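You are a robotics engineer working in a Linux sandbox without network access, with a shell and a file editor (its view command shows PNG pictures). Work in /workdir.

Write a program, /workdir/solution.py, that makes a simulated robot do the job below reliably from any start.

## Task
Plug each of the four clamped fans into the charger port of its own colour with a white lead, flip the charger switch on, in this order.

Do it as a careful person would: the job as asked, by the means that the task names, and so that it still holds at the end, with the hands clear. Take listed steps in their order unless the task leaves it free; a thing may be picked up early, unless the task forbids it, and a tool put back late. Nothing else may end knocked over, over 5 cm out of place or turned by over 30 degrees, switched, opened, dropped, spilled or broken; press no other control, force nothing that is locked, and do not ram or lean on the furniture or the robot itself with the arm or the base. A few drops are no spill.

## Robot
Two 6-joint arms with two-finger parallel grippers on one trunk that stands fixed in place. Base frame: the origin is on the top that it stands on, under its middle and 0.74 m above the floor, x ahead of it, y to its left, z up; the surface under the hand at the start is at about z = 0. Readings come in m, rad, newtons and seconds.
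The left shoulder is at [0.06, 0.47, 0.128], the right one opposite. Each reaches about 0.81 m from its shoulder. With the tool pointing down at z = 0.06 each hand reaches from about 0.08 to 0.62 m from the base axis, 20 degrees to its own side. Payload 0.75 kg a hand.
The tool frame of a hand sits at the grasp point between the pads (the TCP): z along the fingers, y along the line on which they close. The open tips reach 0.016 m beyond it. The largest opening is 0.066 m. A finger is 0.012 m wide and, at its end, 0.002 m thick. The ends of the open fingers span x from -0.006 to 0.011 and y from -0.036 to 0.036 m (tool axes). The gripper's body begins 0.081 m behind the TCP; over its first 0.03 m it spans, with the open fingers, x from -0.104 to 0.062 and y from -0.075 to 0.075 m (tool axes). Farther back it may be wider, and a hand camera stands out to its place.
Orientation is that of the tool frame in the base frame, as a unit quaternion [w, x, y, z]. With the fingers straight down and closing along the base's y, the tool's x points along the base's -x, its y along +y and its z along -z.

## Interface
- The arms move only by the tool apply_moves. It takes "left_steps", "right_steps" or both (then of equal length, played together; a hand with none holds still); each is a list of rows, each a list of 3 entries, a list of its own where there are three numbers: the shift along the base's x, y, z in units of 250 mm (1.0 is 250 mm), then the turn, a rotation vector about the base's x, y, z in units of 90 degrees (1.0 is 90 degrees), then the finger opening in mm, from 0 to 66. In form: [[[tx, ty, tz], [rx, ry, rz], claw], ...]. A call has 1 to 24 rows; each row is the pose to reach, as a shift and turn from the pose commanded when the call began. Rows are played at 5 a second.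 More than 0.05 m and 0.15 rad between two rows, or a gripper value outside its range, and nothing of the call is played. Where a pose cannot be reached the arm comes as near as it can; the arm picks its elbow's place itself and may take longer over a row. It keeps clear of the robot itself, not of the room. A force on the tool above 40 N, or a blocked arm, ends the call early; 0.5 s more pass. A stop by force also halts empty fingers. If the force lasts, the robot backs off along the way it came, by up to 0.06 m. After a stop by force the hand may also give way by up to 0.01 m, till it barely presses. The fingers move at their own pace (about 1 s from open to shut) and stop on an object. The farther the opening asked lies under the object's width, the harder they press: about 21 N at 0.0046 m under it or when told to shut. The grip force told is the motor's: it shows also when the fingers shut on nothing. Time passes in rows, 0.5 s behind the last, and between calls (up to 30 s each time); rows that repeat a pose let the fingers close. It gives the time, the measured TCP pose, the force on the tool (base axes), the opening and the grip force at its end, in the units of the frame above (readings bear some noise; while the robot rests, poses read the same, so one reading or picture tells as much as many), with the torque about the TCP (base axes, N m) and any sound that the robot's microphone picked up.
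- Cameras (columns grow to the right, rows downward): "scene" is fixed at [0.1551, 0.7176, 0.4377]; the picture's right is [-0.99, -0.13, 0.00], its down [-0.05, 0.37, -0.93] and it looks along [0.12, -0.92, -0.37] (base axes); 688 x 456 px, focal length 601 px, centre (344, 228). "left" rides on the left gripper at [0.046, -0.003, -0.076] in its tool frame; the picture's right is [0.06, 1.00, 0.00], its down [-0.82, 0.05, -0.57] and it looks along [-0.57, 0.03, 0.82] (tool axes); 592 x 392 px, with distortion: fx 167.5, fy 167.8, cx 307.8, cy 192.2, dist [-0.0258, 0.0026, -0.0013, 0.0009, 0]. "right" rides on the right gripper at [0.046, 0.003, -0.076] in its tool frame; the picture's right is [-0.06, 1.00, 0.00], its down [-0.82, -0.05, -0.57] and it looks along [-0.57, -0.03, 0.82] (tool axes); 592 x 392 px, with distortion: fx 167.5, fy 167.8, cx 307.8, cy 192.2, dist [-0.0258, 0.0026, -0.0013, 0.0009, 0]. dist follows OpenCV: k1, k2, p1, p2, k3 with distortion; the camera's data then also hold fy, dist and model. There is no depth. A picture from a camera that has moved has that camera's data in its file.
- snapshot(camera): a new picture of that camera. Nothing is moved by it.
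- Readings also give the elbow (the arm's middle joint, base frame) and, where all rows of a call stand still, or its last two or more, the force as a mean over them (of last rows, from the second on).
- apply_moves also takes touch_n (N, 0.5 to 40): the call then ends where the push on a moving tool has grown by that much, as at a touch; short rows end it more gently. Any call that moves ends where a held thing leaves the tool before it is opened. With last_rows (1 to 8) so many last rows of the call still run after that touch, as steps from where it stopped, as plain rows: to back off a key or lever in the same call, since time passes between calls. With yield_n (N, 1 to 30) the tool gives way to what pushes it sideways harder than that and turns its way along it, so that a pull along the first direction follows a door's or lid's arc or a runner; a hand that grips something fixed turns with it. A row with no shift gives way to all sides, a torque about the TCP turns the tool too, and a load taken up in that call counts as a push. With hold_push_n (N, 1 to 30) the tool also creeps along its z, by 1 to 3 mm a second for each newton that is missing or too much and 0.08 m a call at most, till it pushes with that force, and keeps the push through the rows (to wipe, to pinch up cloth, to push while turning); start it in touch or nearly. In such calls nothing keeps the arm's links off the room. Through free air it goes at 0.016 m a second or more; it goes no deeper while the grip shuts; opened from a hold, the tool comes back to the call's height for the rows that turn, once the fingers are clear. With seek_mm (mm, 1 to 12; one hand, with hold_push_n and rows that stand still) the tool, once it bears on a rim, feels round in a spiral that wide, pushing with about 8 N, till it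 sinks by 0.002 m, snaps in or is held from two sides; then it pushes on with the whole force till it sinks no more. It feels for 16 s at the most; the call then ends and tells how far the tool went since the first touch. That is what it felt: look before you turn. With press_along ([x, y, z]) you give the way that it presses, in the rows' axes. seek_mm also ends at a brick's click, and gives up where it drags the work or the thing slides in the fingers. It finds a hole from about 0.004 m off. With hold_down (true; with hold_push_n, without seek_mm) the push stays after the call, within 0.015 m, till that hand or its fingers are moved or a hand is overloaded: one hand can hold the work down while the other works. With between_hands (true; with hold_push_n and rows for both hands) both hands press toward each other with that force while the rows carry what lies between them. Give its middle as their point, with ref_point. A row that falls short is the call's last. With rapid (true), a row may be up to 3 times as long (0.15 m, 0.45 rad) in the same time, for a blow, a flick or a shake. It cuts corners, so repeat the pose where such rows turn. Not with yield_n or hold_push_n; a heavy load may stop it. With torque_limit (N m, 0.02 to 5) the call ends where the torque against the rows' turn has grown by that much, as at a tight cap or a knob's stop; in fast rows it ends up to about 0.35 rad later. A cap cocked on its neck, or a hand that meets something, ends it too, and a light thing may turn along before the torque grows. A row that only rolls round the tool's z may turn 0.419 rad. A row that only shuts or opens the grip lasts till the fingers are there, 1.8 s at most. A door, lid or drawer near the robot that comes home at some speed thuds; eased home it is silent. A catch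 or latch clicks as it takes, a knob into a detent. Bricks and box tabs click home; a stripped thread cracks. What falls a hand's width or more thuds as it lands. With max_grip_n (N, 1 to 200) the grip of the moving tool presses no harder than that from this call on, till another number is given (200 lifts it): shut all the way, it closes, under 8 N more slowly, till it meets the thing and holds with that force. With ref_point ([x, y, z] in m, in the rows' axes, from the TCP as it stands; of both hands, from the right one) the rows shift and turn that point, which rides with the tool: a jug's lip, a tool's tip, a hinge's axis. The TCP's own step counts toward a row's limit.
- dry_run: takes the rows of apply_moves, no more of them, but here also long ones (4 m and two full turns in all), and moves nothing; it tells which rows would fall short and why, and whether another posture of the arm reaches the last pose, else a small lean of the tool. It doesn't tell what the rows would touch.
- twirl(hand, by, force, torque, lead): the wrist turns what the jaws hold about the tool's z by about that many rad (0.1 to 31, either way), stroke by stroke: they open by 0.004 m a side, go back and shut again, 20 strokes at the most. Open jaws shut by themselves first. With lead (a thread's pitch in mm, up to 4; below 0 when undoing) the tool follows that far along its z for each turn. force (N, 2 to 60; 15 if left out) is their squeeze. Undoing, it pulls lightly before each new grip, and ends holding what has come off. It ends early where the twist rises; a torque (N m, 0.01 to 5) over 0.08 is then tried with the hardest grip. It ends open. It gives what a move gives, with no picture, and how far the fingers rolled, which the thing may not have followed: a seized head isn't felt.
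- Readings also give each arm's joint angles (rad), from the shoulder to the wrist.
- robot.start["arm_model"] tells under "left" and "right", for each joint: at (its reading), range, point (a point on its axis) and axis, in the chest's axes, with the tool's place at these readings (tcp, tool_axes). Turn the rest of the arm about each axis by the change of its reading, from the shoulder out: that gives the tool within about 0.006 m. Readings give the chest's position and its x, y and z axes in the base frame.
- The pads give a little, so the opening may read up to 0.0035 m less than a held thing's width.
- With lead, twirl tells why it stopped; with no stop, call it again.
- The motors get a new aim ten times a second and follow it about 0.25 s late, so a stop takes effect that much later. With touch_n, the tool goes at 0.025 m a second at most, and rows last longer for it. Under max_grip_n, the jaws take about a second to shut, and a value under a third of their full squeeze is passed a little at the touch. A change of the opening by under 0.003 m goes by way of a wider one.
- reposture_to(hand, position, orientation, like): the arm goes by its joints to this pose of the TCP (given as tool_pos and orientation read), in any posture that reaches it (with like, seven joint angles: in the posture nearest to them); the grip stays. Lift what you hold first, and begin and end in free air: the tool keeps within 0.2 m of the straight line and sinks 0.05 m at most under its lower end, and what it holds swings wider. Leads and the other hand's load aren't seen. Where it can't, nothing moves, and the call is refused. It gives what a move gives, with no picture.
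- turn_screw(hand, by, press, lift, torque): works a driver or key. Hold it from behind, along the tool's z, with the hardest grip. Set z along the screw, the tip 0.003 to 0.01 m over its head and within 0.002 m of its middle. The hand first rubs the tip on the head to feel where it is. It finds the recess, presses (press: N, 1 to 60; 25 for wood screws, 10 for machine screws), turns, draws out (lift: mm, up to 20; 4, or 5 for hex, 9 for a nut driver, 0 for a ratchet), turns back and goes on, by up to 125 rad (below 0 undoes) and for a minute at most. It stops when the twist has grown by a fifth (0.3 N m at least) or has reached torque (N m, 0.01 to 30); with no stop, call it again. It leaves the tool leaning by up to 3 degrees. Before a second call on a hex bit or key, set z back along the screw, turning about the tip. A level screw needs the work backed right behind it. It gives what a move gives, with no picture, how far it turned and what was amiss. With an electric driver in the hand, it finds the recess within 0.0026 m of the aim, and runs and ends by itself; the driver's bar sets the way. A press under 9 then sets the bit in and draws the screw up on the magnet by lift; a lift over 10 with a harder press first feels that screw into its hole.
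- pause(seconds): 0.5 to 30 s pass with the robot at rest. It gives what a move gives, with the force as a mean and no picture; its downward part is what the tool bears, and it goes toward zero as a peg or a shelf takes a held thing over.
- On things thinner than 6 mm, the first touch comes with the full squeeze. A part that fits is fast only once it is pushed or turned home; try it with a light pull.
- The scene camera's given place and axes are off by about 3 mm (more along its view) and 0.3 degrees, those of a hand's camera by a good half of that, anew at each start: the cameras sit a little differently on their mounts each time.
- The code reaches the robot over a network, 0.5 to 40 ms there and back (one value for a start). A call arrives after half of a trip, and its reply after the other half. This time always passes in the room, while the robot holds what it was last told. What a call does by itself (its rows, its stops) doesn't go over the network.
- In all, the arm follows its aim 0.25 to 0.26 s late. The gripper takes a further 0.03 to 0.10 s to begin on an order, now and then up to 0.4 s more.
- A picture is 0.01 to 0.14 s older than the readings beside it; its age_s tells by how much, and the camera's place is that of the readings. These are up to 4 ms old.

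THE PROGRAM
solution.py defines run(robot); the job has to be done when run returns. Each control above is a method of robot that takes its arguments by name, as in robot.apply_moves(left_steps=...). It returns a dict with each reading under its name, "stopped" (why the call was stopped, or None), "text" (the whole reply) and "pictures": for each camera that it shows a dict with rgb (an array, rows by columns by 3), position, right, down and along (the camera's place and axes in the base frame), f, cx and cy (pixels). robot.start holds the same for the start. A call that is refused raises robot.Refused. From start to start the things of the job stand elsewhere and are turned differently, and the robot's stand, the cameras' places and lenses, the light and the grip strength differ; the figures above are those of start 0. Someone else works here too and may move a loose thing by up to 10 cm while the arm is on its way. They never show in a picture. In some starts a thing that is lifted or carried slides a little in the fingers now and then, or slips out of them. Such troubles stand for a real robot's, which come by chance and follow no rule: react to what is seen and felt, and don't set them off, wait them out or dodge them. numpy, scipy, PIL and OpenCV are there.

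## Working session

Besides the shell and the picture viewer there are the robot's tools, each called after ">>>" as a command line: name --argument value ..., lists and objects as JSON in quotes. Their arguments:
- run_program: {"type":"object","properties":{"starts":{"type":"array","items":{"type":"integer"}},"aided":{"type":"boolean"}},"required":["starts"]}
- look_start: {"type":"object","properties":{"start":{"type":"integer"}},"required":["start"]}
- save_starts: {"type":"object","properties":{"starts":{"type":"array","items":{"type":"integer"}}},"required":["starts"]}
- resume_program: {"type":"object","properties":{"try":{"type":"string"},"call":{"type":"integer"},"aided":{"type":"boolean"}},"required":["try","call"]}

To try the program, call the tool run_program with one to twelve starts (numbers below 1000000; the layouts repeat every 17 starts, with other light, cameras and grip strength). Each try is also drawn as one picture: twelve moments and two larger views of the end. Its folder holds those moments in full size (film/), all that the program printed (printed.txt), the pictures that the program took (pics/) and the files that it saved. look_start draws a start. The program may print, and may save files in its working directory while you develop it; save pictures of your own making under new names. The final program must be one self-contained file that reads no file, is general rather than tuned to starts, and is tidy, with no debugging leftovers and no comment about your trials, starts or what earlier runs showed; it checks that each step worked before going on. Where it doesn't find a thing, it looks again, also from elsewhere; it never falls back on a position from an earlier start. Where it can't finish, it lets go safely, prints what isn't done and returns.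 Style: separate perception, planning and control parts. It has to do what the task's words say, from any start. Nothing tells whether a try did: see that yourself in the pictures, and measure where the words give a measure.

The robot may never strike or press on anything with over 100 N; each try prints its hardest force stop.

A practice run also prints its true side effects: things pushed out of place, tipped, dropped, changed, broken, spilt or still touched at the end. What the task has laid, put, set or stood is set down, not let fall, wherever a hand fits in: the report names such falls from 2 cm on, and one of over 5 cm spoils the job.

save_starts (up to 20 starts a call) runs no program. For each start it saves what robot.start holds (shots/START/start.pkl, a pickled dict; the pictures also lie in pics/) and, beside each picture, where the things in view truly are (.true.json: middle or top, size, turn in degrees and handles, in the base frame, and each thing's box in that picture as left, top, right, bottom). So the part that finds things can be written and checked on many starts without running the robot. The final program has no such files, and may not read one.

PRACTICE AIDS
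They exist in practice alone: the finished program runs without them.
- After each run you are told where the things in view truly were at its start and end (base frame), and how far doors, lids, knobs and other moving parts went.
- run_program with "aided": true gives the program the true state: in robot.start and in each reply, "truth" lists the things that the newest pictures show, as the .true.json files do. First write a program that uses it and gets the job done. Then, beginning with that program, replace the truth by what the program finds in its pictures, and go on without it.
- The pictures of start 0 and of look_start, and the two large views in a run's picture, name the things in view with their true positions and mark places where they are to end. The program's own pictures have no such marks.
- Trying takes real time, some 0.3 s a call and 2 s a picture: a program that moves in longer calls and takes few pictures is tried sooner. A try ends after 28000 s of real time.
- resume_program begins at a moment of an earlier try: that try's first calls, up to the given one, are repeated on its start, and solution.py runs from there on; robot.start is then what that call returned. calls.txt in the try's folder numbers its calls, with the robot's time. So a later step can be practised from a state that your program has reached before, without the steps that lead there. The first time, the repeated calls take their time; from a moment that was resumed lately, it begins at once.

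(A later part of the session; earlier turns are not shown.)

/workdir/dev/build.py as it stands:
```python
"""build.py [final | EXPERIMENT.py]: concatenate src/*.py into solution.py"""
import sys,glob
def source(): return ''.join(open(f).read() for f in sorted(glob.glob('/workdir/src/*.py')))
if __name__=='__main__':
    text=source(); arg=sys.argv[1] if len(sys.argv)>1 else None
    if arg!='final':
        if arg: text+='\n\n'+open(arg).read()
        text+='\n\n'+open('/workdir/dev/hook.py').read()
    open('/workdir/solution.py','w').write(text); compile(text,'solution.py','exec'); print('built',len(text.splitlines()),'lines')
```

```bash
cd /workdir && cat src/65_plan.py src/70_arm.py
```

```text
# ======================================================================================
# Planning
# ======================================================================================

FINGER_END = np.array([2.9, 0.0, 16.85]) * MM
HOVER = 55 * MM
CARRY_HEIGHT = 53 * MM

# How a plug is taken: by which hand, its lean, where along the body the fingers close (mm),
# how far their tips stay over the table (mm), and how far each stands off before closing (mm).
Grip = namedtuple("Grip", "side lean along clear room")

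# The next thing to do: take this end of a lead to its socket, or else to a place on the table.
Step = namedtuple("Step", "lead kind colour grip place")


def level(placed, kind):
    return on_table(placed[0, 3], placed[1, 3], heading_of(placed), kind.half_height * MM)


def hold_of(kind, grip):
    """The hand's pose in the frame of the plug that it holds."""
    leaned = hand_pose((0, 0, 0), 0.0, grip.lean)
    lowest = min(carry(leaned, np.array([FINGER_TIP_REAR, FINGER_TIP_FRONT]) * MM)[:, 2])
    return shift(grip.along * MM - carry(leaned, FINGER_END)[0], 0, (grip.clear - kind.half_height) * MM - lowest) @ leaned


def hand_points(opening):
    """Points on the outline of the fingers and of the gripper's body, in the tool frame."""
    half = opening / 2
    levels = [(17, -2, 8, half + 2), (-25, -17, 17, half + 20), (-81, -40, 30, half + 45), (-82, -104, 62, 75),
              (-111, -104, 62, 75)]
    corners = np.array([[(x, side * y, z) for x in np.linspace(front, rear, 3) for side in (-1, -0.4, 0.4, 1)]
                        for z, front, rear, y in levels])
    return np.linspace(corners[:-1], corners[1:], 8).reshape(-1, 3) * MM


class Planner:
    """Chooses views, grips and the order of the work."""

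    LEANS = np.radians([12, 20, 4, 28, 35])

    def __init__(self, calibration, leads):
        self.calibration, self.leads = calibration, leads
        self.rest = {side: hand_pose((0.2, 0.36 * sign, 0.28)) for side, sign in zip(SIDES, (1, -1))}
        self.rest_joints = {side: calibration.kinematics[side].solve(self.rest[side], calibration.kinematics[side].zero)[0]
                            for side in SIDES}

    def strain(self, side, *hands):
        """How awkward these hand poses are for an arm: 0 if easy, infinite if out of reach."""
        joints, worst = self.rest_joints[side], 0.0
        limits = self.calibration.kinematics[side].limits
        for hand in hands:
            joints, reached = self.calibration.joints(side, hand, joints)
            margin = np.minimum(joints - limits[:, 0], limits[:, 1] - joints).min()
            if not reached or margin < 0.1 or joints[2] < 0.5 or joints[4] < 0.2:
                return np.inf
            worst = max(worst, 3 * (0.9 - joints[2]), 4 * (0.45 - joints[4]))
        return worst

    def view(self, hands, sides=SIDES):
        """The first of these hand poses that an arm reaches well, and that arm."""
        for hand in hands:
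            strains = {side: self.strain(side, hand) for side in sides}
            side = min(sides, key=lambda side: (strains[side], np.linalg.norm(hand[:3, 3] - self.rest[side][:3, 3])))
            if np.isfinite(strains[side]):
                return side, hand
        return None

    def table_views(self, around=None, aside=0.0):
        """Views from above of the table before the charger; only near some places, if given."""
        charger, views = self.calibration.thing("charger"), []
        for column, y in enumerate(np.array([-0.26, 0.0, 0.26]) + aside):
            if around is None or any(abs(carry(inverse(charger), place)[1] - y) < 0.2 for place in around):
                for x in (-0.065, -0.225)[::1 if column % 2 else -1]:
                    views.append(self.view(charger @ hand_pose((x - back, y, z), 0.0, lean) for z, back, lean in (
                        (0.2, 0.0, 0.0), (0.19, 0.0, 0.1), (0.17, 0.01, 0.15), (0.15, 0.03, 0.25))))
        return [view for view in views if view]

    def blocks(self):
        """What the hand has to keep out of: (pose, low corner, high corner), sizes in mm."""
        blocks = [(self.calibration.thing("charger"), (0, -CHARGER_HALF_WIDTH, -9), (100, CHARGER_HALF_WIDTH, 67))]
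        for colour in COLOURS:
            blocks += [(self.calibration.thing(colour), (0, -FAN_HALF_WIDTH, -9), (45, FAN_HALF_WIDTH, FAN_HANDLE_TOP)),
                       (self.calibration.thing(colour), (12, -PLATE_HALF_WIDTH, -9), (45, PLATE_HALF_WIDTH, 6)),
                       (self.calibration.thing(colour), (40, -PLATE_HALF_WIDTH, -9), (200, PLATE_HALF_WIDTH, 85))]
        for lead in self.leads:
            blocks += [(self.calibration.socket(lead.colour, kind), (-35, -kind.half_width, -60), (0, kind.half_width, 5))
                       for kind in lead.seated]
        return blocks

    def collides(self, points, margin=2.0):
        for placed, low, high in self.blocks():
            local = carry(inverse(placed), points) / MM
            if ((local > np.array(low) - margin) & (local < np.array(high) + margin)).all(-1).any():
                return True
        return False

    @staticmethod
    def clutter(plug, grip, pictures):
        """From 0 to 1: how surely a fingertip would come down on a cable or on another plug."""
        xs = grip.along + np.arange(-6, 6.1, 3)
        ys = plug.kind.half_width + np.arange(2.2, grip.room + 3, 1.5)
        zs = np.r_[[2.0] if grip.clear < 4 else [], np.arange(8.0, 52.0, 3.0)]
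        grid = np.stack(np.meshgrid(xs, np.r_[-ys, ys], zs, indexing="ij"), -1) * MM
        taken = occupancy(pictures, carry(on_table(*plug.at[:2], heading_of(plug.pose)), grid))
        return float(np.sort(taken.max(2).ravel())[-3:].mean())

    def grips(self, plug, pictures, goals=(), sides=SIDES):
        """(cost, grip) for the ways of taking a plug on to these plug poses, best first."""
        lying, found = level(plug.pose, plug.kind), []
        places = {}
        for along, clear, room in product((-3, -7, 1), (1.3, 4.4), (4.5, 3.0)):
            clutter = self.clutter(plug, Grip(None, 0, along, clear, room), pictures)
            places[along, clear, room] = (8 * max(clutter - 0.25, 0) + 0.1 * abs(along + 3) + 0.8 * (clear > 4)
                                          + 0.3 * (room < 4))
        for side, lean in product(sides, self.LEANS):
            hold = hold_of(plug.kind, Grip(side, lean, -3, 1.3, 4.5))
            strain = self.strain(side, shift(z=HOVER) @ lying @ hold, lying @ hold, *(goal @ hold for goal in goals))
            for place in sorted(places, key=places.get) if np.isfinite(strain) else ():
                grip = Grip(side, lean, *place)
                outline = hand_points(2 * (plug.kind.half_width + grip.room))
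                if not self.collides(carry(lying @ hold_of(plug.kind, grip), outline)):
                    found.append((places[place] + strain + 1.5 * abs(lean - self.LEANS[0]), grip))
                    break
        return sorted(found, key=lambda option: option[0])

    def way_in(self, colour, kind):
        seat = self.calibration.seat(colour, kind)
        return shift(z=CARRY_HEIGHT - seat[2, 3]) @ seat @ shift(x=-0.04), seat @ shift(x=0.008)

    def free_places(self, lead, kind, table):
        """(cost, pose) for places on the table where this end of a lead could be laid, best first."""
        charger, found = self.calibration.thing("charger"), []
        patch = np.array([(x, y, 0) for x in range(-24, 25, 3) for y in range(-20, 21, 3)]) * MM
        other = lead.places[WIDE if kind is NARROW else NARROW]
        for x, y, heading in product(np.arange(-0.2, -0.06, 0.02), np.arange(-0.3, 0.31, 0.02), np.radians([-30, 0, 30])):
            placed = charger @ on_table(x, y, heading, kind.half_height * MM)
            behind = carry(placed, (-0.06, 0, 0))
            if np.linalg.norm(behind - other) < (CABLE_LENGTH - 90) * MM:
                clutter = table.at(carry(placed, patch), 0.3).mean()
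                found.append((30 * clutter + 6 * np.linalg.norm(placed[:3, 3] - lead.places[kind]) + 0.3 * abs(heading), placed))
        return sorted(found, key=lambda option: option[0])

    def hand_over(self, lead, kind, colour, table):
        """A grip and a place, to lay a plug where the arm that serves its socket can take it."""
        plug, best = lead.plugs[kind], (np.inf, None, None)
        holds = [(side, hold_of(kind, Grip(side, lean, -3, 1.3, 4.5))) for side, lean in product(SIDES, self.LEANS[:3])]
        holds = [(side, hold) for side, hold in holds
                 if np.isfinite(self.strain(side, *(goal @ hold for goal in self.way_in(colour, kind))))]
        takers = {grip.side for _, grip in self.grips(plug, table.pictures)}
        for cost, place in self.free_places(lead, kind, table):
            if cost > best[0]:
                break
            onward = min((self.strain(side, shift(z=HOVER) @ place @ hold) for side, hold in holds), default=np.inf)
            if cost + 2 * onward < best[0]:
                for more, grip in self.grips(plug, table.pictures, (shift(z=HOVER) @ place, place), takers)[:1]:
                    best = min(best, (cost + 2 * onward + more, grip, place), key=lambda option: option[0])
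        return best

    def colours(self):
        """A colour for each lead: the loose leads, from right to left, get the free fans in that order."""
        across = inverse(self.calibration.thing("charger"))
        loose = [lead for lead in self.leads if not lead.seated and lead.places]
        loose.sort(key=lambda lead: carry(across, list(lead.places.values()))[:, 1].mean())
        given = {lead: lead.colour for lead in self.leads if lead.seated}
        free = sorted(set(COLOURS) - set(given.values()), key=lambda colour: (across @ self.calibration.thing(colour))[1, 3])
        return {**given, **dict(zip(loose, free))}

    def hindrance(self, colour, kinds, plug):
        """How much plugs in these sockets of a colour, and their cable, would cover a loose plug."""
        cost = 0.0
        for kind in kinds:
            x, y, _ = carry(inverse(self.calibration.socket(colour, kind)), plug.at)
            cost += np.clip((0.04 - abs(y)) / 0.015, 0, 1) * np.interp(x, (-0.09, -0.06, -0.045), (0, 1, 4))
        if len(kinds) == 2:
            ends = np.array([self.calibration.socket(colour, kind) @ (-0.033, 0, 0, 1) for kind in KINDS])[:, :3]
            half = (ends[0] - ends[1]) / 2
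            depth = np.sqrt(max(2 * (0.95 * CABLE_LENGTH * MM / np.pi) ** 2 - half @ half, 1e-4))
            angles = np.linspace(0, np.pi, 40)[:, None]
            loop = ends.mean(0) + np.cos(angles) * half - np.sin(angles) * depth * self.calibration.thing(colour)[:3, 0]
            cost += 1.5 * np.clip(1.4 - np.linalg.norm((loop - plug.at)[:, :2], axis=1).min() / 0.025, 0, 1)
            cost += 0.4 * (cv2.pointPolygonTest(loop[:, :2].astype(np.float32), tuple(plug.at[:2]), False) > 0)
        return cost

    def order_costs(self, colours):
        """For each lead, the least hindrance to the others if it is done first."""
        leads = [lead for lead in colours if lead.loose()]
        covers = {(first, later): sum(self.hindrance(colours[first], KINDS, plug) for plug in later.plugs.values())
                  for first, later in permutations(leads, 2)}
        costs = {}
        for order in permutations(leads):
            cost = sum(covers[first, later] for k, first in enumerate(order) for later in order[k + 1:])
            costs[order[0]] = min(cost, costs.get(order[0], np.inf))
        return costs

    def next_step(self, table):
        colours, options = self.colours(), []
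        for lead, cost in self.order_costs(colours).items():
            cost += 1.5 * lead.failures - 6.0 * len(lead.seated) + 5.0 * (len(lead.plugs) < len(lead.loose()))
            for kind, plug in lead.plugs.items():
                own = sum(self.hindrance(colours[lead], (kind,), other) for other in lead.plugs.values() if other is not plug)
                first = cost + own + 0.7 * (kind is WIDE)
                direct = self.grips(plug, table.pictures, self.way_in(colours[lead], kind))
                options += [(first + more, Step(lead, kind, colours[lead], grip, None)) for more, grip in direct[:1]]
                if not direct:
                    options.append((first + 2.5, Step(lead, kind, colours[lead], None, None)))
        for _, step in sorted(options, key=lambda option: option[0]):
            if step.grip is None:
                _, grip, place = self.hand_over(step.lead, step.kind, step.colour, table)
                step = step._replace(grip=grip, place=place)
            if step.grip is not None:
                return step
        return None


# ======================================================================================
# Control: one arm
# ======================================================================================

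class Play:
    """Each joint rests off its command by a sag, less half its play in the way it last moved."""

    HALF = np.array([2.2, 17.0, 9.0, 3.5, 4.5, 3.0]) * 1e-3

    def __init__(self):
        self.values = np.c_[[0, 0, 0.02, 0, -0.01, 0], self.HALF]
        self.covariance = np.array([np.diag([0.01, 0.2 * half]) ** 2 for half in self.HALF])

    def offsets(self, ways):
        return self.values[:, 0] - ways * self.values[:, 1]

    def learn(self, ways, offsets, travel):
        for joint, way in enumerate(ways):
            drift = np.array([0.1 * travel + 0.001, 0.12 * self.HALF[joint] * min(travel / 0.2, 1.0)])
            covariance = self.covariance[joint] + np.diag(drift ** 2)
            if way:
                row = np.array([1.0, -way])
                gain = covariance @ row / (row @ covariance @ row + 6e-4 ** 2)
                self.values[joint] += gain * (offsets[joint] - row @ self.values[joint])
                covariance -= np.outer(gain, row @ covariance)
            self.covariance[joint] = covariance
        self.values[:, 1] = np.clip(self.values[:, 1], 0.6 * self.HALF, 1.5 * self.HALF)


class Arm:
    """Moves one hand to true poses, making up for the arm's errors and the play in its joints."""

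    STEP, TURN, ROWS = 0.045, 0.14, 24

    def __init__(self, robot, side, calibration):
        self.robot, self.side, self.calibration = robot, side, calibration
        self.kinematics = calibration.kinematics[side]
        self.play = Play()
        self.opening = 66.0
        self.read(robot.start)
        self.aim = self.joints.copy()

    def read(self, reply):
        self.joints = read_joints(reply, self.side, self.kinematics)
        self.force = np.array(reply[f"{self.side}_contact_force"])
        self.width = reply[f"{self.side}_width"]

    @property
    def hand(self):
        return self.calibration.hand(self.side, self.joints)

    def path(self, targets, step):
        """Joint angles along straight lines through the targets."""
        here, path = self.hand, [self.joints]
        for target in targets:
            way = gap(target, here)
            count = int(max(np.linalg.norm(way[:3]) / step, np.linalg.norm(way[3:]) / (0.9 * self.TURN))) + 1
            for part in np.arange(1, count + 1) / count:
                between = pose(rotation(part * way[3:]) @ here[:3, :3], here[:3, 3] + part * way[:3])
                joints, reached = self.calibration.joints(self.side, between, path[-1])
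                if not reached:
                    raise Trouble(f"the {self.side} arm can't reach {between[:3, 3].round(2)}")
                path.append(joints)
            here = target
        return path[1:]

    def move(self, *targets, step=0.035, **options):
        return self.follow(self.path(targets, step), **options)

    def travel(self, target, **options):
        """A move through free air; by the joints where the straight line is out of reach."""
        try:
            path = self.path([target], 0.04)
        except Trouble:
            joints, reached = self.calibration.joints(self.side, target, self.joints)
            if not reached:
                raise
            path = np.linspace(self.joints, joints, 12)[1:]
        reply = self.follow(path, **options)
        if reply["stopped"]:
            raise Trouble(f"the {self.side} arm was stopped: {reply['stopped']}")

    def rise(self):
        """Lift the fingertips over the plugs, the cables and the charger."""
        low = carry(self.hand, FINGER_END)[2]
        if low < HOVER - 0.01:
            self.move(shift(z=HOVER + 0.005 - low) @ self.hand, step=0.015)
        elif low < 0.09:
            self.move(shift(-0.015, 0, 0.02) @ self.hand, step=0.015)

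    def follow(self, path, opening=None, learn=True, **options):
        """Go through these joint angles. Give the reply of the last call."""
        self.opening = self.opening if opening is None else opening
        start, here, aim, ways, aims = self.joints, self.joints, self.aim, np.zeros(6), []
        for joints in path:
            moving = np.abs(joints - here) > 3e-4
            ways = np.where(moving, np.sign(joints - here), ways)
            if not aims:
                aims.append(np.where(moving, here - self.play.offsets(ways), aim))
            here = np.where(moving, joints, here)
            aim = np.where(moving, joints - self.play.offsets(ways), aim)
            aims.append(aim)
        reply = self.command(aims + [aim], **options)
        if learn and not reply["stopped"]:
            self.play.learn(ways, self.joints - self.aim, np.abs(self.joints - start).max())
        return reply

    def command(self, aims, **options):
        """Send these joint aims as they are, in as many calls as that takes."""
        rows = [self.aim]
        for aim in aims:
            way = gap(self.kinematics.forward(aim), self.kinematics.forward(rows[-1]))
            count = int(max(np.linalg.norm(way[:3]) / self.STEP, np.linalg.norm(way[3:]) / self.TURN)) + 1
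            rows += list(np.linspace(rows[-1], aim, count + 1)[1:])
        for first in range(1, len(rows), self.ROWS):
            begin, batch = self.kinematics.forward(self.aim), rows[first:first + self.ROWS]
            ways = [gap(self.kinematics.forward(aim), begin) for aim in batch]
            steps = [[(way[:3] / 0.25).tolist(), (way[3:] / (np.pi / 2)).tolist(), float(self.opening)]
                     for way in ways]
            reply = self.robot.apply_moves(**{f"{self.side}_steps": steps}, **options)
            self.read(reply)
            self.aim = batch[-1]
            if reply["stopped"] or np.abs(self.joints - self.aim).max() > 0.12:
                self.aim, self.play = self.joints.copy(), Play()
                break
        return reply

    def nudge(self, target, point=(0.0, 0.0, 0.0)):
        """A short move that puts a point of the hand right; the wrist stays if it is nearly so."""
        joints, reached = self.calibration.joints(self.side, target, self.joints)
        if not reached:
            raise Trouble(f"the {self.side} arm can't reach {target[:3, 3].round(2)}")
        wanted = carry(self.kinematics.forward(joints), point)
        joints[3:] = np.where(np.abs(joints - self.joints)[3:] < 0.008, self.joints[3:], joints[3:])
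        jacobian, tool = self.kinematics.jacobian(joints)
        slopes = jacobian[:3, :3] + np.cross(jacobian[3:, :3].T, tool[:3, :3] @ point).T
        joints[:3] += np.linalg.solve(slopes.T @ slopes + 1e-5 * np.eye(3), slopes.T @ (wanted - carry(tool, point)))
        count = int(np.linalg.norm(wanted - carry(self.kinematics.forward(self.joints), point)) / 0.008) + 1
        return self.follow(np.linspace(self.joints, joints, count + 1)[1:])

    def miss(self, target, point=(0.0, 0.0, 0.0)):
        return carry(target, point) - carry(self.hand, point)

    def set_fingers(self, opening, **options):
        self.opening = opening
        return self.command([self.aim], **options)

    def holds(self, kind):
        return abs(self.width / MM + 0.9 - 2 * kind.half_width) < 1.3

    def let_go(self):
        """Stop pushing, open the fingers a little and lift them off."""
        if self.opening == 0:
            self.command([self.joints - self.play.offsets(np.zeros(6))] * 2)
            self.set_fingers(max(self.width / MM, 12.0) + 9.0)
        self.move(shift(z=0.03) @ self.hand, step=0.008)
```

```bash
cd /workdir && cat src/80_job.py dev/hook.py dev/rec.py dev/over.py dev/pics.py dev/zoom.py
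```

```text
# ======================================================================================
# Control: the job
# ======================================================================================

def note(*words):
    pass


class Job:
    ROUNDS = 30

    def __init__(self, robot):
        start = robot.start
        chest = pose(nearest_rotation(np.array(start["chest axes"]).T), start["chest position"])
        self.calibration = Calibration({side: Kinematics(start["arm_model"][side], chest) for side in SIDES})
        self.eyes = Eyes(robot, self.calibration)
        self.arms = {side: Arm(robot, side, self.calibration) for side in SIDES}
        self.leads = [Lead({}, {}, set()) for _ in COLOURS]
        self.planner = Planner(self.calibration, self.leads)
        self.resting = set()
        self.switched_on = False

    # ---- moving about

    def rest(self, side):
        if side not in self.resting:
            self.arms[side].rise()
            self.arms[side].travel(self.planner.rest[side], opening=66.0)
            self.resting.add(side)

    def go(self, side, hand, opening=66.0):
        """Bring one hand to a pose in free air, with the other one out of the way."""
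        self.rest(SIDES[1 - SIDES.index(side)])
        self.resting.discard(side)
        self.arms[side].rise()
        self.arms[side].travel(hand, opening=opening)
        return self.arms[side]

    # ---- looking

    def find_rig(self):
        """Find the charger and the fans, and calibrate each arm on them."""
        calibration, lean = self.calibration, np.radians(35)
        for side, sign in (("right", -1), ("left", 1)):
            pictures = []
            for x, y, z in ((0.32, 0.15, 0.22), (0.27, 0.05, 0.26), (0.3, 0.3, 0.25), (0.38, 0.2, 0.25)):
                picture = self.eyes.search(self.go(side, hand_pose((x, sign * y, z), 0.0, lean)))
                if picture.agreed:
                    pictures.append(picture)
                    break
            else:
                raise Trouble(f"the {side} camera doesn't find the charger")
            for y in (0.2, 0.0):
                view = self.planner.view((calibration.thing("charger") @ hand_pose((-0.09, sign * (y + aside), 0.15), 0.0, lean)
                                          for aside in (0.0, 0.04, 0.08, 0.12)), (side,))
                if view:
                    pictures.append(self.eyes.search(self.go(*view)))
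            self.eyes.measure_mount(side, pictures)
        missing = [name for name in calibration.THINGS if name not in calibration.shapes]
        if missing:
            raise Trouble(f"no fan found of these colours: {', '.join(missing)}")
        calibration.anchor()

    def take_views(self, views):
        active = [side for side in SIDES if side not in self.resting]
        views = sorted(views, key=lambda view: (view[0] not in active, view[0]))
        return [self.eyes.look(self.go(*view)) for view in views]

    def survey(self):
        """Look at the table and bring what is known of the leads up to date."""
        places = [lead.places.get(kind) for lead in self.leads for kind in lead.loose()]
        nearby = None if any(place is None for place in places) else places
        pictures = []
        for around, aside in ((nearby, 0.0), (None, 0.09), (None, -0.09)):
            pictures += self.take_views(self.planner.table_views(around, aside))
            table = self.eyes.read_table(pictures, self.leads)
            note("survey", [(lead.colour, [k.name for k in lead.seated], {k.name[0]: (p.at[:2].round(3).tolist(), round(np.degrees(heading_of(p.pose))), round(float(p.quality), 2)) for k, p in lead.plugs.items()}) for lead in self.leads])
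            if all(len(lead.plugs) == len(lead.loose()) for lead in self.leads):
                break
        return table

    # ---- handling a plug

    def pick_up(self, plug, grip, goals, table):
        """Take a plug from the table. Give the arm and the plug's pose in its hand."""
        kind, pictures = plug.kind, list(table.pictures)
        arm = self.go(grip.side, shift(z=HOVER) @ level(plug.pose, kind) @ hold_of(kind, grip))
        for height, slack in ((18 * MM, 5 * MM), (7 * MM, 3 * MM)):
            pictures.append(self.eyes.look(arm))
            fit = fit_lying_plug(pictures[-1], kind, plug.pose, slack)
            note(" fit", round(fit.share, 2), (untwist(inverse(plug.pose) @ fit.pose) * 1000).round(1))
            if fit.share < 0.45:
                raise Trouble(f"the {kind.name} plug is no longer where it was seen")
            plug = Plug(kind, fit.pose, fit.share)
            if height > 10 * MM:
                grips = self.planner.grips(plug, pictures, goals, (grip.side,))
                if not grips:
                    raise Trouble(f"the {kind.name} plug can't be taken where it lies now")
                grip = grips[0][1]
                note(" grip", round(grips[0][0], 2), grip)
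            hand = level(plug.pose, kind) @ hold_of(kind, grip)
            if height > 10 * MM:
                arm.move(shift(z=0.8 * HOVER) @ hand, shift(z=height) @ hand, step=0.012, opening=2 * (kind.half_width + grip.room))
            else:
                arm.nudge(shift(z=height) @ hand, FINGER_END)
        arm.nudge(shift(z=3 * MM) @ hand, FINGER_END)
        arm.nudge(hand, FINGER_END)
        note(" down", (arm.miss(hand, FINGER_END) * 1000).round(1), arm.force)
        arm.set_fingers(0.0)
        note(" shut", arm.width, arm.force)
        if not arm.holds(kind):
            raise Trouble(f"the fingers shut to {arm.width / MM:.1f} mm, which is not the {kind.name} plug")
        held = self.eyes.held_plug(arm, kind, inverse(arm.hand) @ plug.pose, (2 * MM, 2 * MM, 0.7 * MM, 0.04, 0.02, 0.06))
        return arm, held

    def carry_to(self, arm, kind, held, goal):
        """Lift the held plug, clear of the sockets and their cables, and bring it to a pose."""
        charger = self.calibration.thing("charger")
        plug, goal = inverse(charger) @ arm.hand @ held, inverse(charger) @ goal
        back = min(-0.03 - carry(plug, plug_tip(kind))[0], 0.0)
        stops = [shift(z=0.004) @ plug, shift(back, 0, 0.008) @ plug, shift(back, 0, CARRY_HEIGHT - plug[2, 3]) @ plug]
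        over = shift(z=CARRY_HEIGHT - goal[2, 3]) @ goal
        if abs(goal[1, 3] - plug[1, 3]) > 0.04:
            stops += [shift(x=min(-0.085 - end[0, 3], 0.0)) @ end for end in (stops[-1], over)]
        reply = arm.move(*(charger @ stop @ inverse(held) for stop in (*stops, over, goal)), step=0.018)
        note(" carried", arm.width, arm.force, reply["stopped"])
        if reply["stopped"] or not arm.holds(kind):
            raise Trouble(f"carrying the {kind.name} plug ended early: {reply['stopped'] or 'it left the fingers'}")

    def lay_down(self, arm, kind, held, place):
        self.carry_to(arm, kind, held, shift(z=0.012) @ place)
        for height in (5 * MM, 0.5 * MM):
            arm.nudge(shift(z=height) @ place @ inverse(held), FINGER_END)
        arm.let_go()

    def plug_in(self, arm, kind, held, colour):
        """Bring the held plug to its socket and push it till it snaps home."""
        tip = plug_tip(kind)

        def at(depth, off=(0.0, 0.0)):
            """The plug's pose with its tip so deep (mm) in the socket."""
            return self.calibration.socket(colour, kind) @ shift(depth * MM, off[0] * MM, off[1] * MM) @ shift(*-tip)

        def tip_place():
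            return carry(inverse(self.calibration.socket(colour, kind)) @ arm.hand @ held, tip) / MM

        self.carry_to(arm, kind, held, at(-30))
        for off in ((0, 0), (0, 0), (0, -2), (0, 2), (2, 0), (-2, 0)):
            arm.move(at(-18, off) @ inverse(held), step=0.006)
            for depths in ((-11, -6), (-3.5, -1.5)):
                held = self.eyes.held_plug(arm, kind, held)
                for depth in depths:
                    arm.nudge(at(depth, off) @ inverse(held), carry(held, tip))
            for _ in range(3):
                note(" aim", tip_place().round(1))
                if np.linalg.norm(tip_place()[1:] - off) < 1.0:
                    break
                arm.nudge(at(-1.5, off) @ inverse(held), carry(held, tip))
            if self.push(arm, kind, lambda: tip_place()[0], self.calibration.socket(colour, kind)[:3, 0]):
                return arm.let_go()
            arm.move(shift(*-(tip_place()[0] + 26) * MM * self.calibration.socket(colour, kind)[:3, 0]) @ arm.hand, step=0.004)
            if not arm.holds(kind):
                raise Trouble(f"the {kind.name} plug left the fingers at its socket")
        raise Trouble(f"the {kind.name} plug doesn't go into the {colour} socket")

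    def push(self, arm, kind, depth, way):
        """Push the held plug on, step by step. Give whether it snapped home."""
        hand, first_depth, first_force = arm.hand, depth(), arm.force @ way
        for travel in np.arange(4.0, 30.0, 3.0):
            reply = arm.move(shift(*travel * MM * way) @ hand, step=0.0016, learn=False)
            push = first_force - arm.force @ way
            note("  push", travel, round(depth(), 1), round(push, 1), "snap" in reply["text"])
            if "snap" in reply["text"]:
                return True
            if reply["stopped"] or push > (24 if depth() > 3.0 else 14) and travel > depth() - first_depth + 4:
                break
        return False

    def do(self, step, table):
        lead, kind = step.lead, step.kind
        goals = (self.planner.way_in(step.colour, kind) if step.place is None
                 else (shift(z=HOVER) @ step.place, step.place))
        arm, held = self.pick_up(lead.plugs[kind], step.grip, goals, table)
        if step.place is not None:
            self.lay_down(arm, kind, held, step.place)
            lead.places[kind] = step.place[:3, 3]
            return
        lead.places[kind] = self.calibration.seat(step.colour, kind)[:3, 3]
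        self.plug_in(arm, kind, held, step.colour)
        lead.colour = step.colour
        lead.seated.add(kind)

    def connect_fans(self):
        for _ in range(self.ROUNDS):
            if not any(lead.loose() for lead in self.leads):
                return
            table = self.survey()
            step = self.planner.next_step(table)
            if step is None:
                raise Trouble("no plug lies where it can be taken")
            note("STEP", step.colour, step.kind.name, step.grip, None if step.place is None else step.place[:3, 3].round(3))
            try:
                self.do(step, table)
            except Trouble as trouble:
                print(f"Trying again: {trouble}")
                step.lead.failures += 1
                self.arms[step.grip.side].let_go()


def run(robot):
    job = Job(robot)
    job.find_rig()
    job.connect_fans()
    for side in SIDES:
        job.rest(side)
# ---- development hook: records every call
import pickle as _pickle, traceback as _tb, time as _time
np.set_printoptions(suppress=True, linewidth=200)
class _Recorder:
    def __init__(s, robot):
        s._r = robot; s.start = robot.start; s.Refused = robot.Refused; s.calls = []; s.last = robot.start
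        s._f = open('rec.pkl', 'wb'); s._dump('start', {}, robot.start); s.n = 0
    def _dump(s, name, kw, reply):
        r = dict(reply)
        if r.get('pictures'):
            r['pictures'] = {k: dict(v, rgb=cv2.imencode('.png', v['rgb'], [cv2.IMWRITE_PNG_COMPRESSION, 1])[1]) for k, v in r['pictures'].items()}
        _pickle.dump((name, kw, r), s._f); s._f.flush()
    def __getattr__(s, name):
        f = getattr(s._r, name)
        def call(**kw):
            s.n += 1
            try: reply = f(**kw)
            except s.Refused as e:
                s._dump(name, kw, {'refused': str(e)}); raise
            s._dump(name, kw, reply); s.last = reply
            return reply
        return call
_log = open('log.txt', 'w', buffering=1); _rec = [None]
def note(*w): _print(_rec[0].n if _rec[0] else '', *w, file=_log)
_print = print
def print(*w): note('PRINT', *w); _print(*w)
_inner = run
def run(robot):
    t = _time.time(); r = _rec[0] = _Recorder(robot)
    try: _inner(r)
    except Exception: print(_tb.format_exc()[-1500:])
    print('calls', r.n, 'real s', round(_time.time() - t), 'cpu', round(_time.process_time()))
"""load recordings / replay them"""
import pickle,cv2,numpy as np,sys,glob
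sys.path.insert(0,'/workdir/dev')
import build
np.set_printoptions(suppress=True,linewidth=200)
def folder(run):
    return run if run.startswith('/') else glob.glob(f'/workdir/runs/{run}')[0]
def load(run):
    out=[]
    with open(folder(run)+'/rec.pkl','rb') as f:
        while True:
            try: out.append(pickle.load(f))
            except (EOFError,pickle.UnpicklingError): break
    return out
def thaw(r):
    r=dict(r)
    if r.get('pictures'): r['pictures']={k:dict(v,rgb=cv2.imdecode(v['rgb'],1)) for k,v in r['pictures'].items()}
    return r
class End(BaseException): pass
class Replay:
    class Refused(Exception): pass
    def __init__(s,run,stop=None):
        s.rec=load(run); s.start=s.last=thaw(s.rec[0][2]); s.n=0; s.stop=stop or len(s.rec)-1
    def __getattr__(s,name):
        def call(**kw):
            if s.n>=s.stop: raise End('end')
            s.n+=1; nm,k,r=s.rec[s.n]
            if nm!=name: raise End(f'diverged at {s.n}: {nm} vs {name}')
            if 'refused' in r: raise s.Refused(r['refused'])
            s.last=thaw(r); return s.last
        return call
def module(extra=None):
    g={'__name__':'sol'}; text=build.source()+('\n\n'+open(extra).read() if extra else '')
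    open('/tmp/sol_dev.py','w').write(text); exec(compile(text,'/tmp/sol_dev.py','exec'),g); return g
"""replay a run with the current sources; draw the believed shapes on its pictures.
over.py RUN EXP|- "[calls]" cols scale [crop]"""
import sys,os; sys.path.insert(0,'/workdir/dev')
from rec import *
from mont import mont
def draw(g,im,p,shape,placed,sc,col):
    eye=g['carry'](g['inverse'](placed),p.pose[:3,3])
    for part in shape:
        for e in part.edges(eye):
            pts=np.linspace(e.start,e.end,6); ac=g['unit'](np.cross(e.end-e.start,pts-eye)); ac*=np.sign(ac@e.outward)[:,None]
            w=g['carry'](placed,pts+ac*e.radius)
            if (p.depth(w)>0.02).all(): cv2.polylines(im,[((p.project(w)+0.5)*sc*16-8).astype(np.int32)],False,col,1,cv2.LINE_AA,4)
def replay(run,exp,calls=None,stop=None,verbose=False):
    g=module(None if exp=='-' else exp); rb=Replay(run,stop); shots={}; d='/tmp/rp/'+os.path.basename(folder(run)); os.makedirs(d,exist_ok=True); os.chdir(d)
    take=g['Eyes'].take; learn=g['Calibration'].learn; fit=g['fit_pose']
    def take2(s,arm):
        p=take(s,arm); p.n=rb.n; p.fits=[]; p.things={n:(sh,s.calibration.thing(n)) for n,sh in s.calibration.shapes.items()}; shots[rb.n]=p; return p
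    def learn2(s,p,*a,**k):
        h=s.hand(p.side,p.joints); c=s.thing('charger'); n=learn(s,p,*a,**k); p.things={m:(sh,s.thing(m)) for m,sh in s.shapes.items()}; p.good=n
        if verbose: print('learn',p.n,p.side[0],n,round(p.surprise),(g['gap'](c@g['inverse'](s.thing('charger'))@p.hand,h)*[1e3,1e3,1e3,57.3,57.3,57.3]).round(1))
        return n
    def fit2(p,shape,*a,**k):
        f=fit(p,shape,*a,**k); p.fits.append((shape,f.pose)); return f
    g['Eyes'].take=take2; g['Calibration'].learn=learn2; g['fit_pose']=fit2
    try: g['run'](rb)
    except End as e: print(e)
    return g,shots
if __name__=='__main__':
    calls=eval(sys.argv[3]); cols=int(sys.argv[4]); sc=float(sys.argv[5]); crop=eval(sys.argv[6]) if len(sys.argv)>6 else (0,0,592,392)
    g,shots=replay(sys.argv[1],sys.argv[2],stop=max(calls)+1,verbose=os.environ.get('V')); ims=[]
    for n in calls:
        p=shots[n]; im=cv2.resize(np.clip(p.image,0,255).astype(np.uint8)[:,:,::-1],None,fx=sc,fy=sc,interpolation=cv2.INTER_CUBIC)
        if not os.environ.get('PLAIN'):
            for sh,T in p.things.values(): draw(g,im,p,sh,T,sc,(0,0,255))
            for sh,T in p.fits[-1:]: draw(g,im,p,sh,T,sc,(255,0,255))
        im=im[int(crop[1]*sc):int(crop[3]*sc),int(crop[0]*sc):int(crop[2]*sc)].copy(); cv2.putText(im,f'{n} {getattr(p,"good","")}',(5,18),0,0.6,(0,255,255),2); ims.append(im)
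    mont(ims,cols,'/workdir/view/a.png')
"""pics.py RUN "[call numbers or None]" cols scale [crop]: montage of recorded pictures -> view/a.png"""
import sys; sys.path.insert(0,'/workdir/dev')
from rec import *
from mont import mont
R=load(sys.argv[1]); idx=eval(sys.argv[2]); cols=int(sys.argv[3]); sc=float(sys.argv[4]); crop=eval(sys.argv[5]) if len(sys.argv)>5 else None
allp=[i for i,c in enumerate(R) if c[0]=='snapshot']
if idx is None: idx=allp
elif isinstance(idx,slice): idx=allp[idx]
ims=[]
for i in idx:
    im=list(thaw(R[i][2])['pictures'].values())[0]['rgb'][:,:,::-1].copy()
    if crop: im=im[crop[1]:crop[3],crop[0]:crop[2]].copy()
    im=cv2.resize(im,None,fx=sc,fy=sc,interpolation=cv2.INTER_CUBIC if sc>1 else cv2.INTER_AREA)
    cv2.putText(im,f'{i}',(5,18),0,0.6,(0,255,255),2); ims.append(im)
mont(ims,cols,'/workdir/view/a.png'); print(idx)
import sys; sys.path.insert(0,'/workdir/dev')
from rec import *
from mont import mont
items=eval(sys.argv[1]); cols=int(sys.argv[2]); sc=float(sys.argv[3]); crop=eval(sys.argv[4]); ims=[]; cache={}
for run,i in items:
    R=cache.setdefault(run,load(run))
    im=list(thaw(R[i][2])['pictures'].values())[0]['rgb'][crop[1]:crop[3],crop[0]:crop[2],::-1].copy()
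    im=cv2.resize(im,None,fx=sc,fy=sc,interpolation=cv2.INTER_CUBIC); cv2.putText(im,f'{run[-7:]} {i}',(5,18),0,0.5,(0,255,255),1); ims.append(im)
mont(ims,cols,'/workdir/view/a.png')
```

```bash
cd /workdir && python3 dev/build.py
```

```text
built 1627 lines
```

>>> run_program --starts '[0,1,12]'

```text
start 0: the program ran to its end; ended at 515 s after 346 calls; force stops 0; side effects: none; picture: runs/010_start0/film.png
truly, at the start (base frame, m): charging lead middle [0.244, 0.113, 0.002]; wide plug middle [0.351, 0.098, 0.005], turned -74.0 degrees; narrow plug middle [0.325, 0.184, 0.005], turned -74.0 degrees; charging lead middle [0.21, -0.088, 0.002]; wide plug middle [0.304, -0.143, 0.005], turned -96.0 degrees; narrow plug middle [0.312, -0.053, 0.005], turned -96.0 degrees; charging lead middle [0.313, -0.236, 0.002]; wide plug middle [0.384, -0.154, 0.005], turned -65.0 degrees; narrow plug middle [0.421, -0.236, 0.005], turned -65.0 degrees; charging lead middle [0.243, -0.387, 0.002]; wide plug middle [0.317, -0.307, 0.005], turned -67.0 degrees; narrow plug middle [0.35, -0.391, 0.005], turned -67.0 degrees; charger switch middle [0.503, -0.143, 0.064], turned to -0.0 degrees (shut 0.0, open 24.0); control board middle [0.263, 0.345, 0.032], turned -90.0 degrees; blue key middle [0.353, 0.35, 0.006], turned -90.0 degrees
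truly, at the end (base frame, m): charging lead middle [0.357, 0.06, 0.02]; wide plug middle [0.435, -0.059, 0.032], turned -91.0 degrees; narrow plug middle [0.435, 0.175, 0.049], turned -89.0 degrees; charging lead middle [0.347, -0.009, 0.021]; wide plug middle [0.436, -0.1, 0.034], turned -90.0 degrees; narrow plug middle [0.434, 0.08, 0.049], turned -89.0 degrees; charging lead middle [0.354, -0.129, 0.023]; wide plug middle [0.436, -0.017, 0.033], turned -90.0 degrees; narrow plug middle [0.435, -0.239, 0.049], turned -91.0 degrees; charging lead middle [0.347, -0.24, 0.024]; wide plug middle [0.435, -0.143, 0.033], turned -89.0 degrees; narrow plug middle [0.435, -0.335, 0.049], turned -90.0 degrees; charger switch middle [0.503, -0.143, 0.064], turned to -0.0 degrees (shut 0.0, open 24.0); blue key middle [0.353, 0.35, 0.006], turned -90.0 degrees; corner cap middle [0.41, 0.385, 0.006], turned -90.0 degrees; corner cap middle [0.41, 0.435, 0.006], turned -90.0 degrees
truly, parts that move: charger switch turns from 0 (shut) to 24 (open) degrees: -0 at the start, -0 to -0 on the way, -0 at the end; electric cross screwdriver shaft turns from 0 (shut) to 360 (open) degrees: 0 at the start, 0 to 0 on the way, 0 at the end; way bar (green end pushed in: it drives in; red: o slides from -5 (shut) to 5 (open) mm: 5 at the start, 5 to 5 on the way, 5 at the end
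calls 346 real s 569 cpu 75

start 1: the program ran to its end; ended at 605 s after 411 calls; force stops 2, the hardest at 46 N; side effects: none; picture: runs/010_start1/film.png
truly, at the start (base frame, m): charging lead middle [0.249, 0.049, 0.003]; wide plug middle [0.311, -0.04, 0.006], turned -121.0 degrees; narrow plug middle [0.357, 0.038, 0.005], turned -121.0 degrees; charging lead middle [0.268, -0.061, 0.002]; wide plug middle [0.361, -0.118, 0.005], turned -99.0 degrees; narrow plug middle [0.371, -0.029, 0.005], turned -97.0 degrees; charging lead middle [0.292, -0.167, 0.002]; wide plug middle [0.4, -0.178, 0.005], turned -120.0 degrees; narrow plug middle [0.353, -0.255, 0.005], turned -121.0 degrees; charging lead middle [0.239, -0.368, 0.002]; wide plug middle [0.325, -0.301, 0.005], turned -77.0 degrees; narrow plug middle [0.344, -0.389, 0.005], turned -77.0 degrees; charger switch middle [0.503, -0.193, 0.064], turned to -0.0 degrees (shut 0.0, open 24.0); control board middle [0.263, 0.295, 0.032], turned -90.0 degrees; blue key middle [0.353, 0.3, 0.006], turned -90.0 degrees; orange key middle [0.353, 0.35, 0.006], turned -90.0 degrees
truly, at the end (base frame, m): charging lead middle [0.355, 0.01, 0.029]; wide plug middle [0.436, -0.109, 0.033], turned -90.0 degrees; narrow plug middle [0.435, 0.125, 0.049], turned -90.0 degrees; charging lead middle [0.346, -0.066, 0.022]; wide plug middle [0.435, -0.151, 0.033], turned -91.0 degrees; narrow plug middle [0.434, 0.028, 0.049], turned -84.0 degrees; charging lead middle [0.352, -0.177, 0.021]; wide plug middle [0.436, -0.067, 0.033], turned -88.0 degrees; narrow plug middle [0.433, -0.288, 0.049], turned -96.0 degrees; charging lead middle [0.347, -0.289, 0.023]; wide plug middle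 [0.436, -0.193, 0.033], turned -89.0 degrees; narrow plug middle [0.434, -0.385, 0.049], turned -91.0 degrees; charger switch middle [0.503, -0.193, 0.064], turned to -0.0 degrees (shut 0.0, open 24.0); control board middle [0.263, 0.295, 0.032], turned -90.0 degrees; orange cell middle [0.263, 0.385, 0.014], turned -90.0 degrees; electric cross screwdriver middle [0.492, 0.393, 0.159], turned -90.0 degrees
truly, parts that move: charger switch turns from 0 (shut) to 24 (open) degrees: -0 at the start, -0 to -0 on the way, -0 at the end; way bar (green end pushed in: it drives in; red: o slides from -5 (shut) to 5 (open) mm: 5 at the start, 5 to 5 on the way, 5 at the end
Trying again: carrying the narrow plug ended early: stopped in row 20 (left hand): the force on the tool passed its limit at 46 N (the readings are from after the stop); the commanded pose is now the measured one
Trying again: carrying the narrow plug ended early: stopped in row 13 (left hand): the force on the tool passed its limit at 42 N (the readings are from after the stop); the commanded pose is now the measured one
Traceback (most recent call last):
  File "solution.py", line 1625, in run
    try: _inner(r)
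         ~~~~~~^^^
  File "solution.py", line 1591, in run
    job.connect_fans()
    ~~~~~~~~~~~~~~~~^^
  File "solution.py", line 1578, in connect_fans
    raise Trouble("no plug lies where it can be taken")
<run_path>.Trouble: no plug lies where it can be taken

calls 411 real s 660 cpu 111

start 12: the program ran to its end; ended at 605 s after 420 calls; force stops 0; side effects: none; picture: runs/010_start12/film.png
truly, at the start (base frame, m): charging lead middle [0.183, 0.146, 0.003]; wide plug middle [0.279, 0.094, 0.006], turned -94.0 degrees; narrow plug middle [0.284, 0.184, 0.005], turned -94.0 degrees; charging lead middle [0.286, 0.09, 0.002]; wide plug middle [0.355, 0.006, 0.005], turned -116.0 degrees; narrow plug middle [0.394, 0.087, 0.005], turned -116.0 degrees; charging lead middle [0.282, -0.131, 0.003]; wide plug middle [0.369, -0.066, 0.005], turned -77.0 degrees; narrow plug middle [0.388, -0.154, 0.005], turned -77.0 degrees; charging lead middle [0.188, -0.166, 0.002]; wide plug middle [0.295, -0.149, 0.005], turned -105.0 degrees; narrow plug middle [0.271, -0.235, 0.005], turned -105.0 degrees; charger switch middle [0.503, -0.143, 0.064], turned to -0.0 degrees (shut 0.0, open 24.0); control board middle [0.263, 0.345, 0.032], turned -90.0 degrees; blue key middle [0.353, 0.35, 0.006], turned -90.0 degrees; orange key middle [0.353, 0.4, 0.006], turned -90.0 degrees
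truly, at the end (base frame, m): charging lead middle [0.356, 0.059, 0.027]; wide plug middle [0.436, -0.059, 0.033], turned -90.0 degrees; narrow plug middle [0.435, 0.174, 0.049], turned -89.0 degrees; charging lead middle [0.347, -0.008, 0.02]; wide plug middle [0.435, -0.101, 0.033], turned -90.0 degrees; narrow plug middle [0.434, 0.08, 0.048], turned -90.0 degrees; charging lead middle [0.355, -0.129, 0.02]; wide plug middle [0.436, -0.017, 0.033], turned -89.0 degrees; narrow plug middle [0.435, -0.239, 0.049], turned -91.0 degrees; charging lead middle [0.348, -0.239, 0.022]; wide plug middle [0.436, -0.143, 0.034], turned -89.0 degrees; narrow plug middle [0.434, -0.335, 0.049], turned -90.0 degrees; charger switch middle [0.503, -0.143, 0.064], turned to -0.0 degrees (shut 0.0, open 24.0); control board middle [0.263, 0.345, 0.032], turned -90.0 degrees; orange cell middle [0.263, 0.435, 0.014], turned -90.0 degrees; orange cell middle [0.263, 0.48, 0.014], turned -90.0 degrees
truly, parts that move: charger switch turns from 0 (shut) to 24 (open) degrees: -0 at the start, -0 to -0 on the way, -0 at the end
Trying again: the fingers shut to 4.5 mm, which is not the wide plug
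Trying again: the wide plug doesn't show between the fingers as it should
calls 420 real s 691 cpu 98
```

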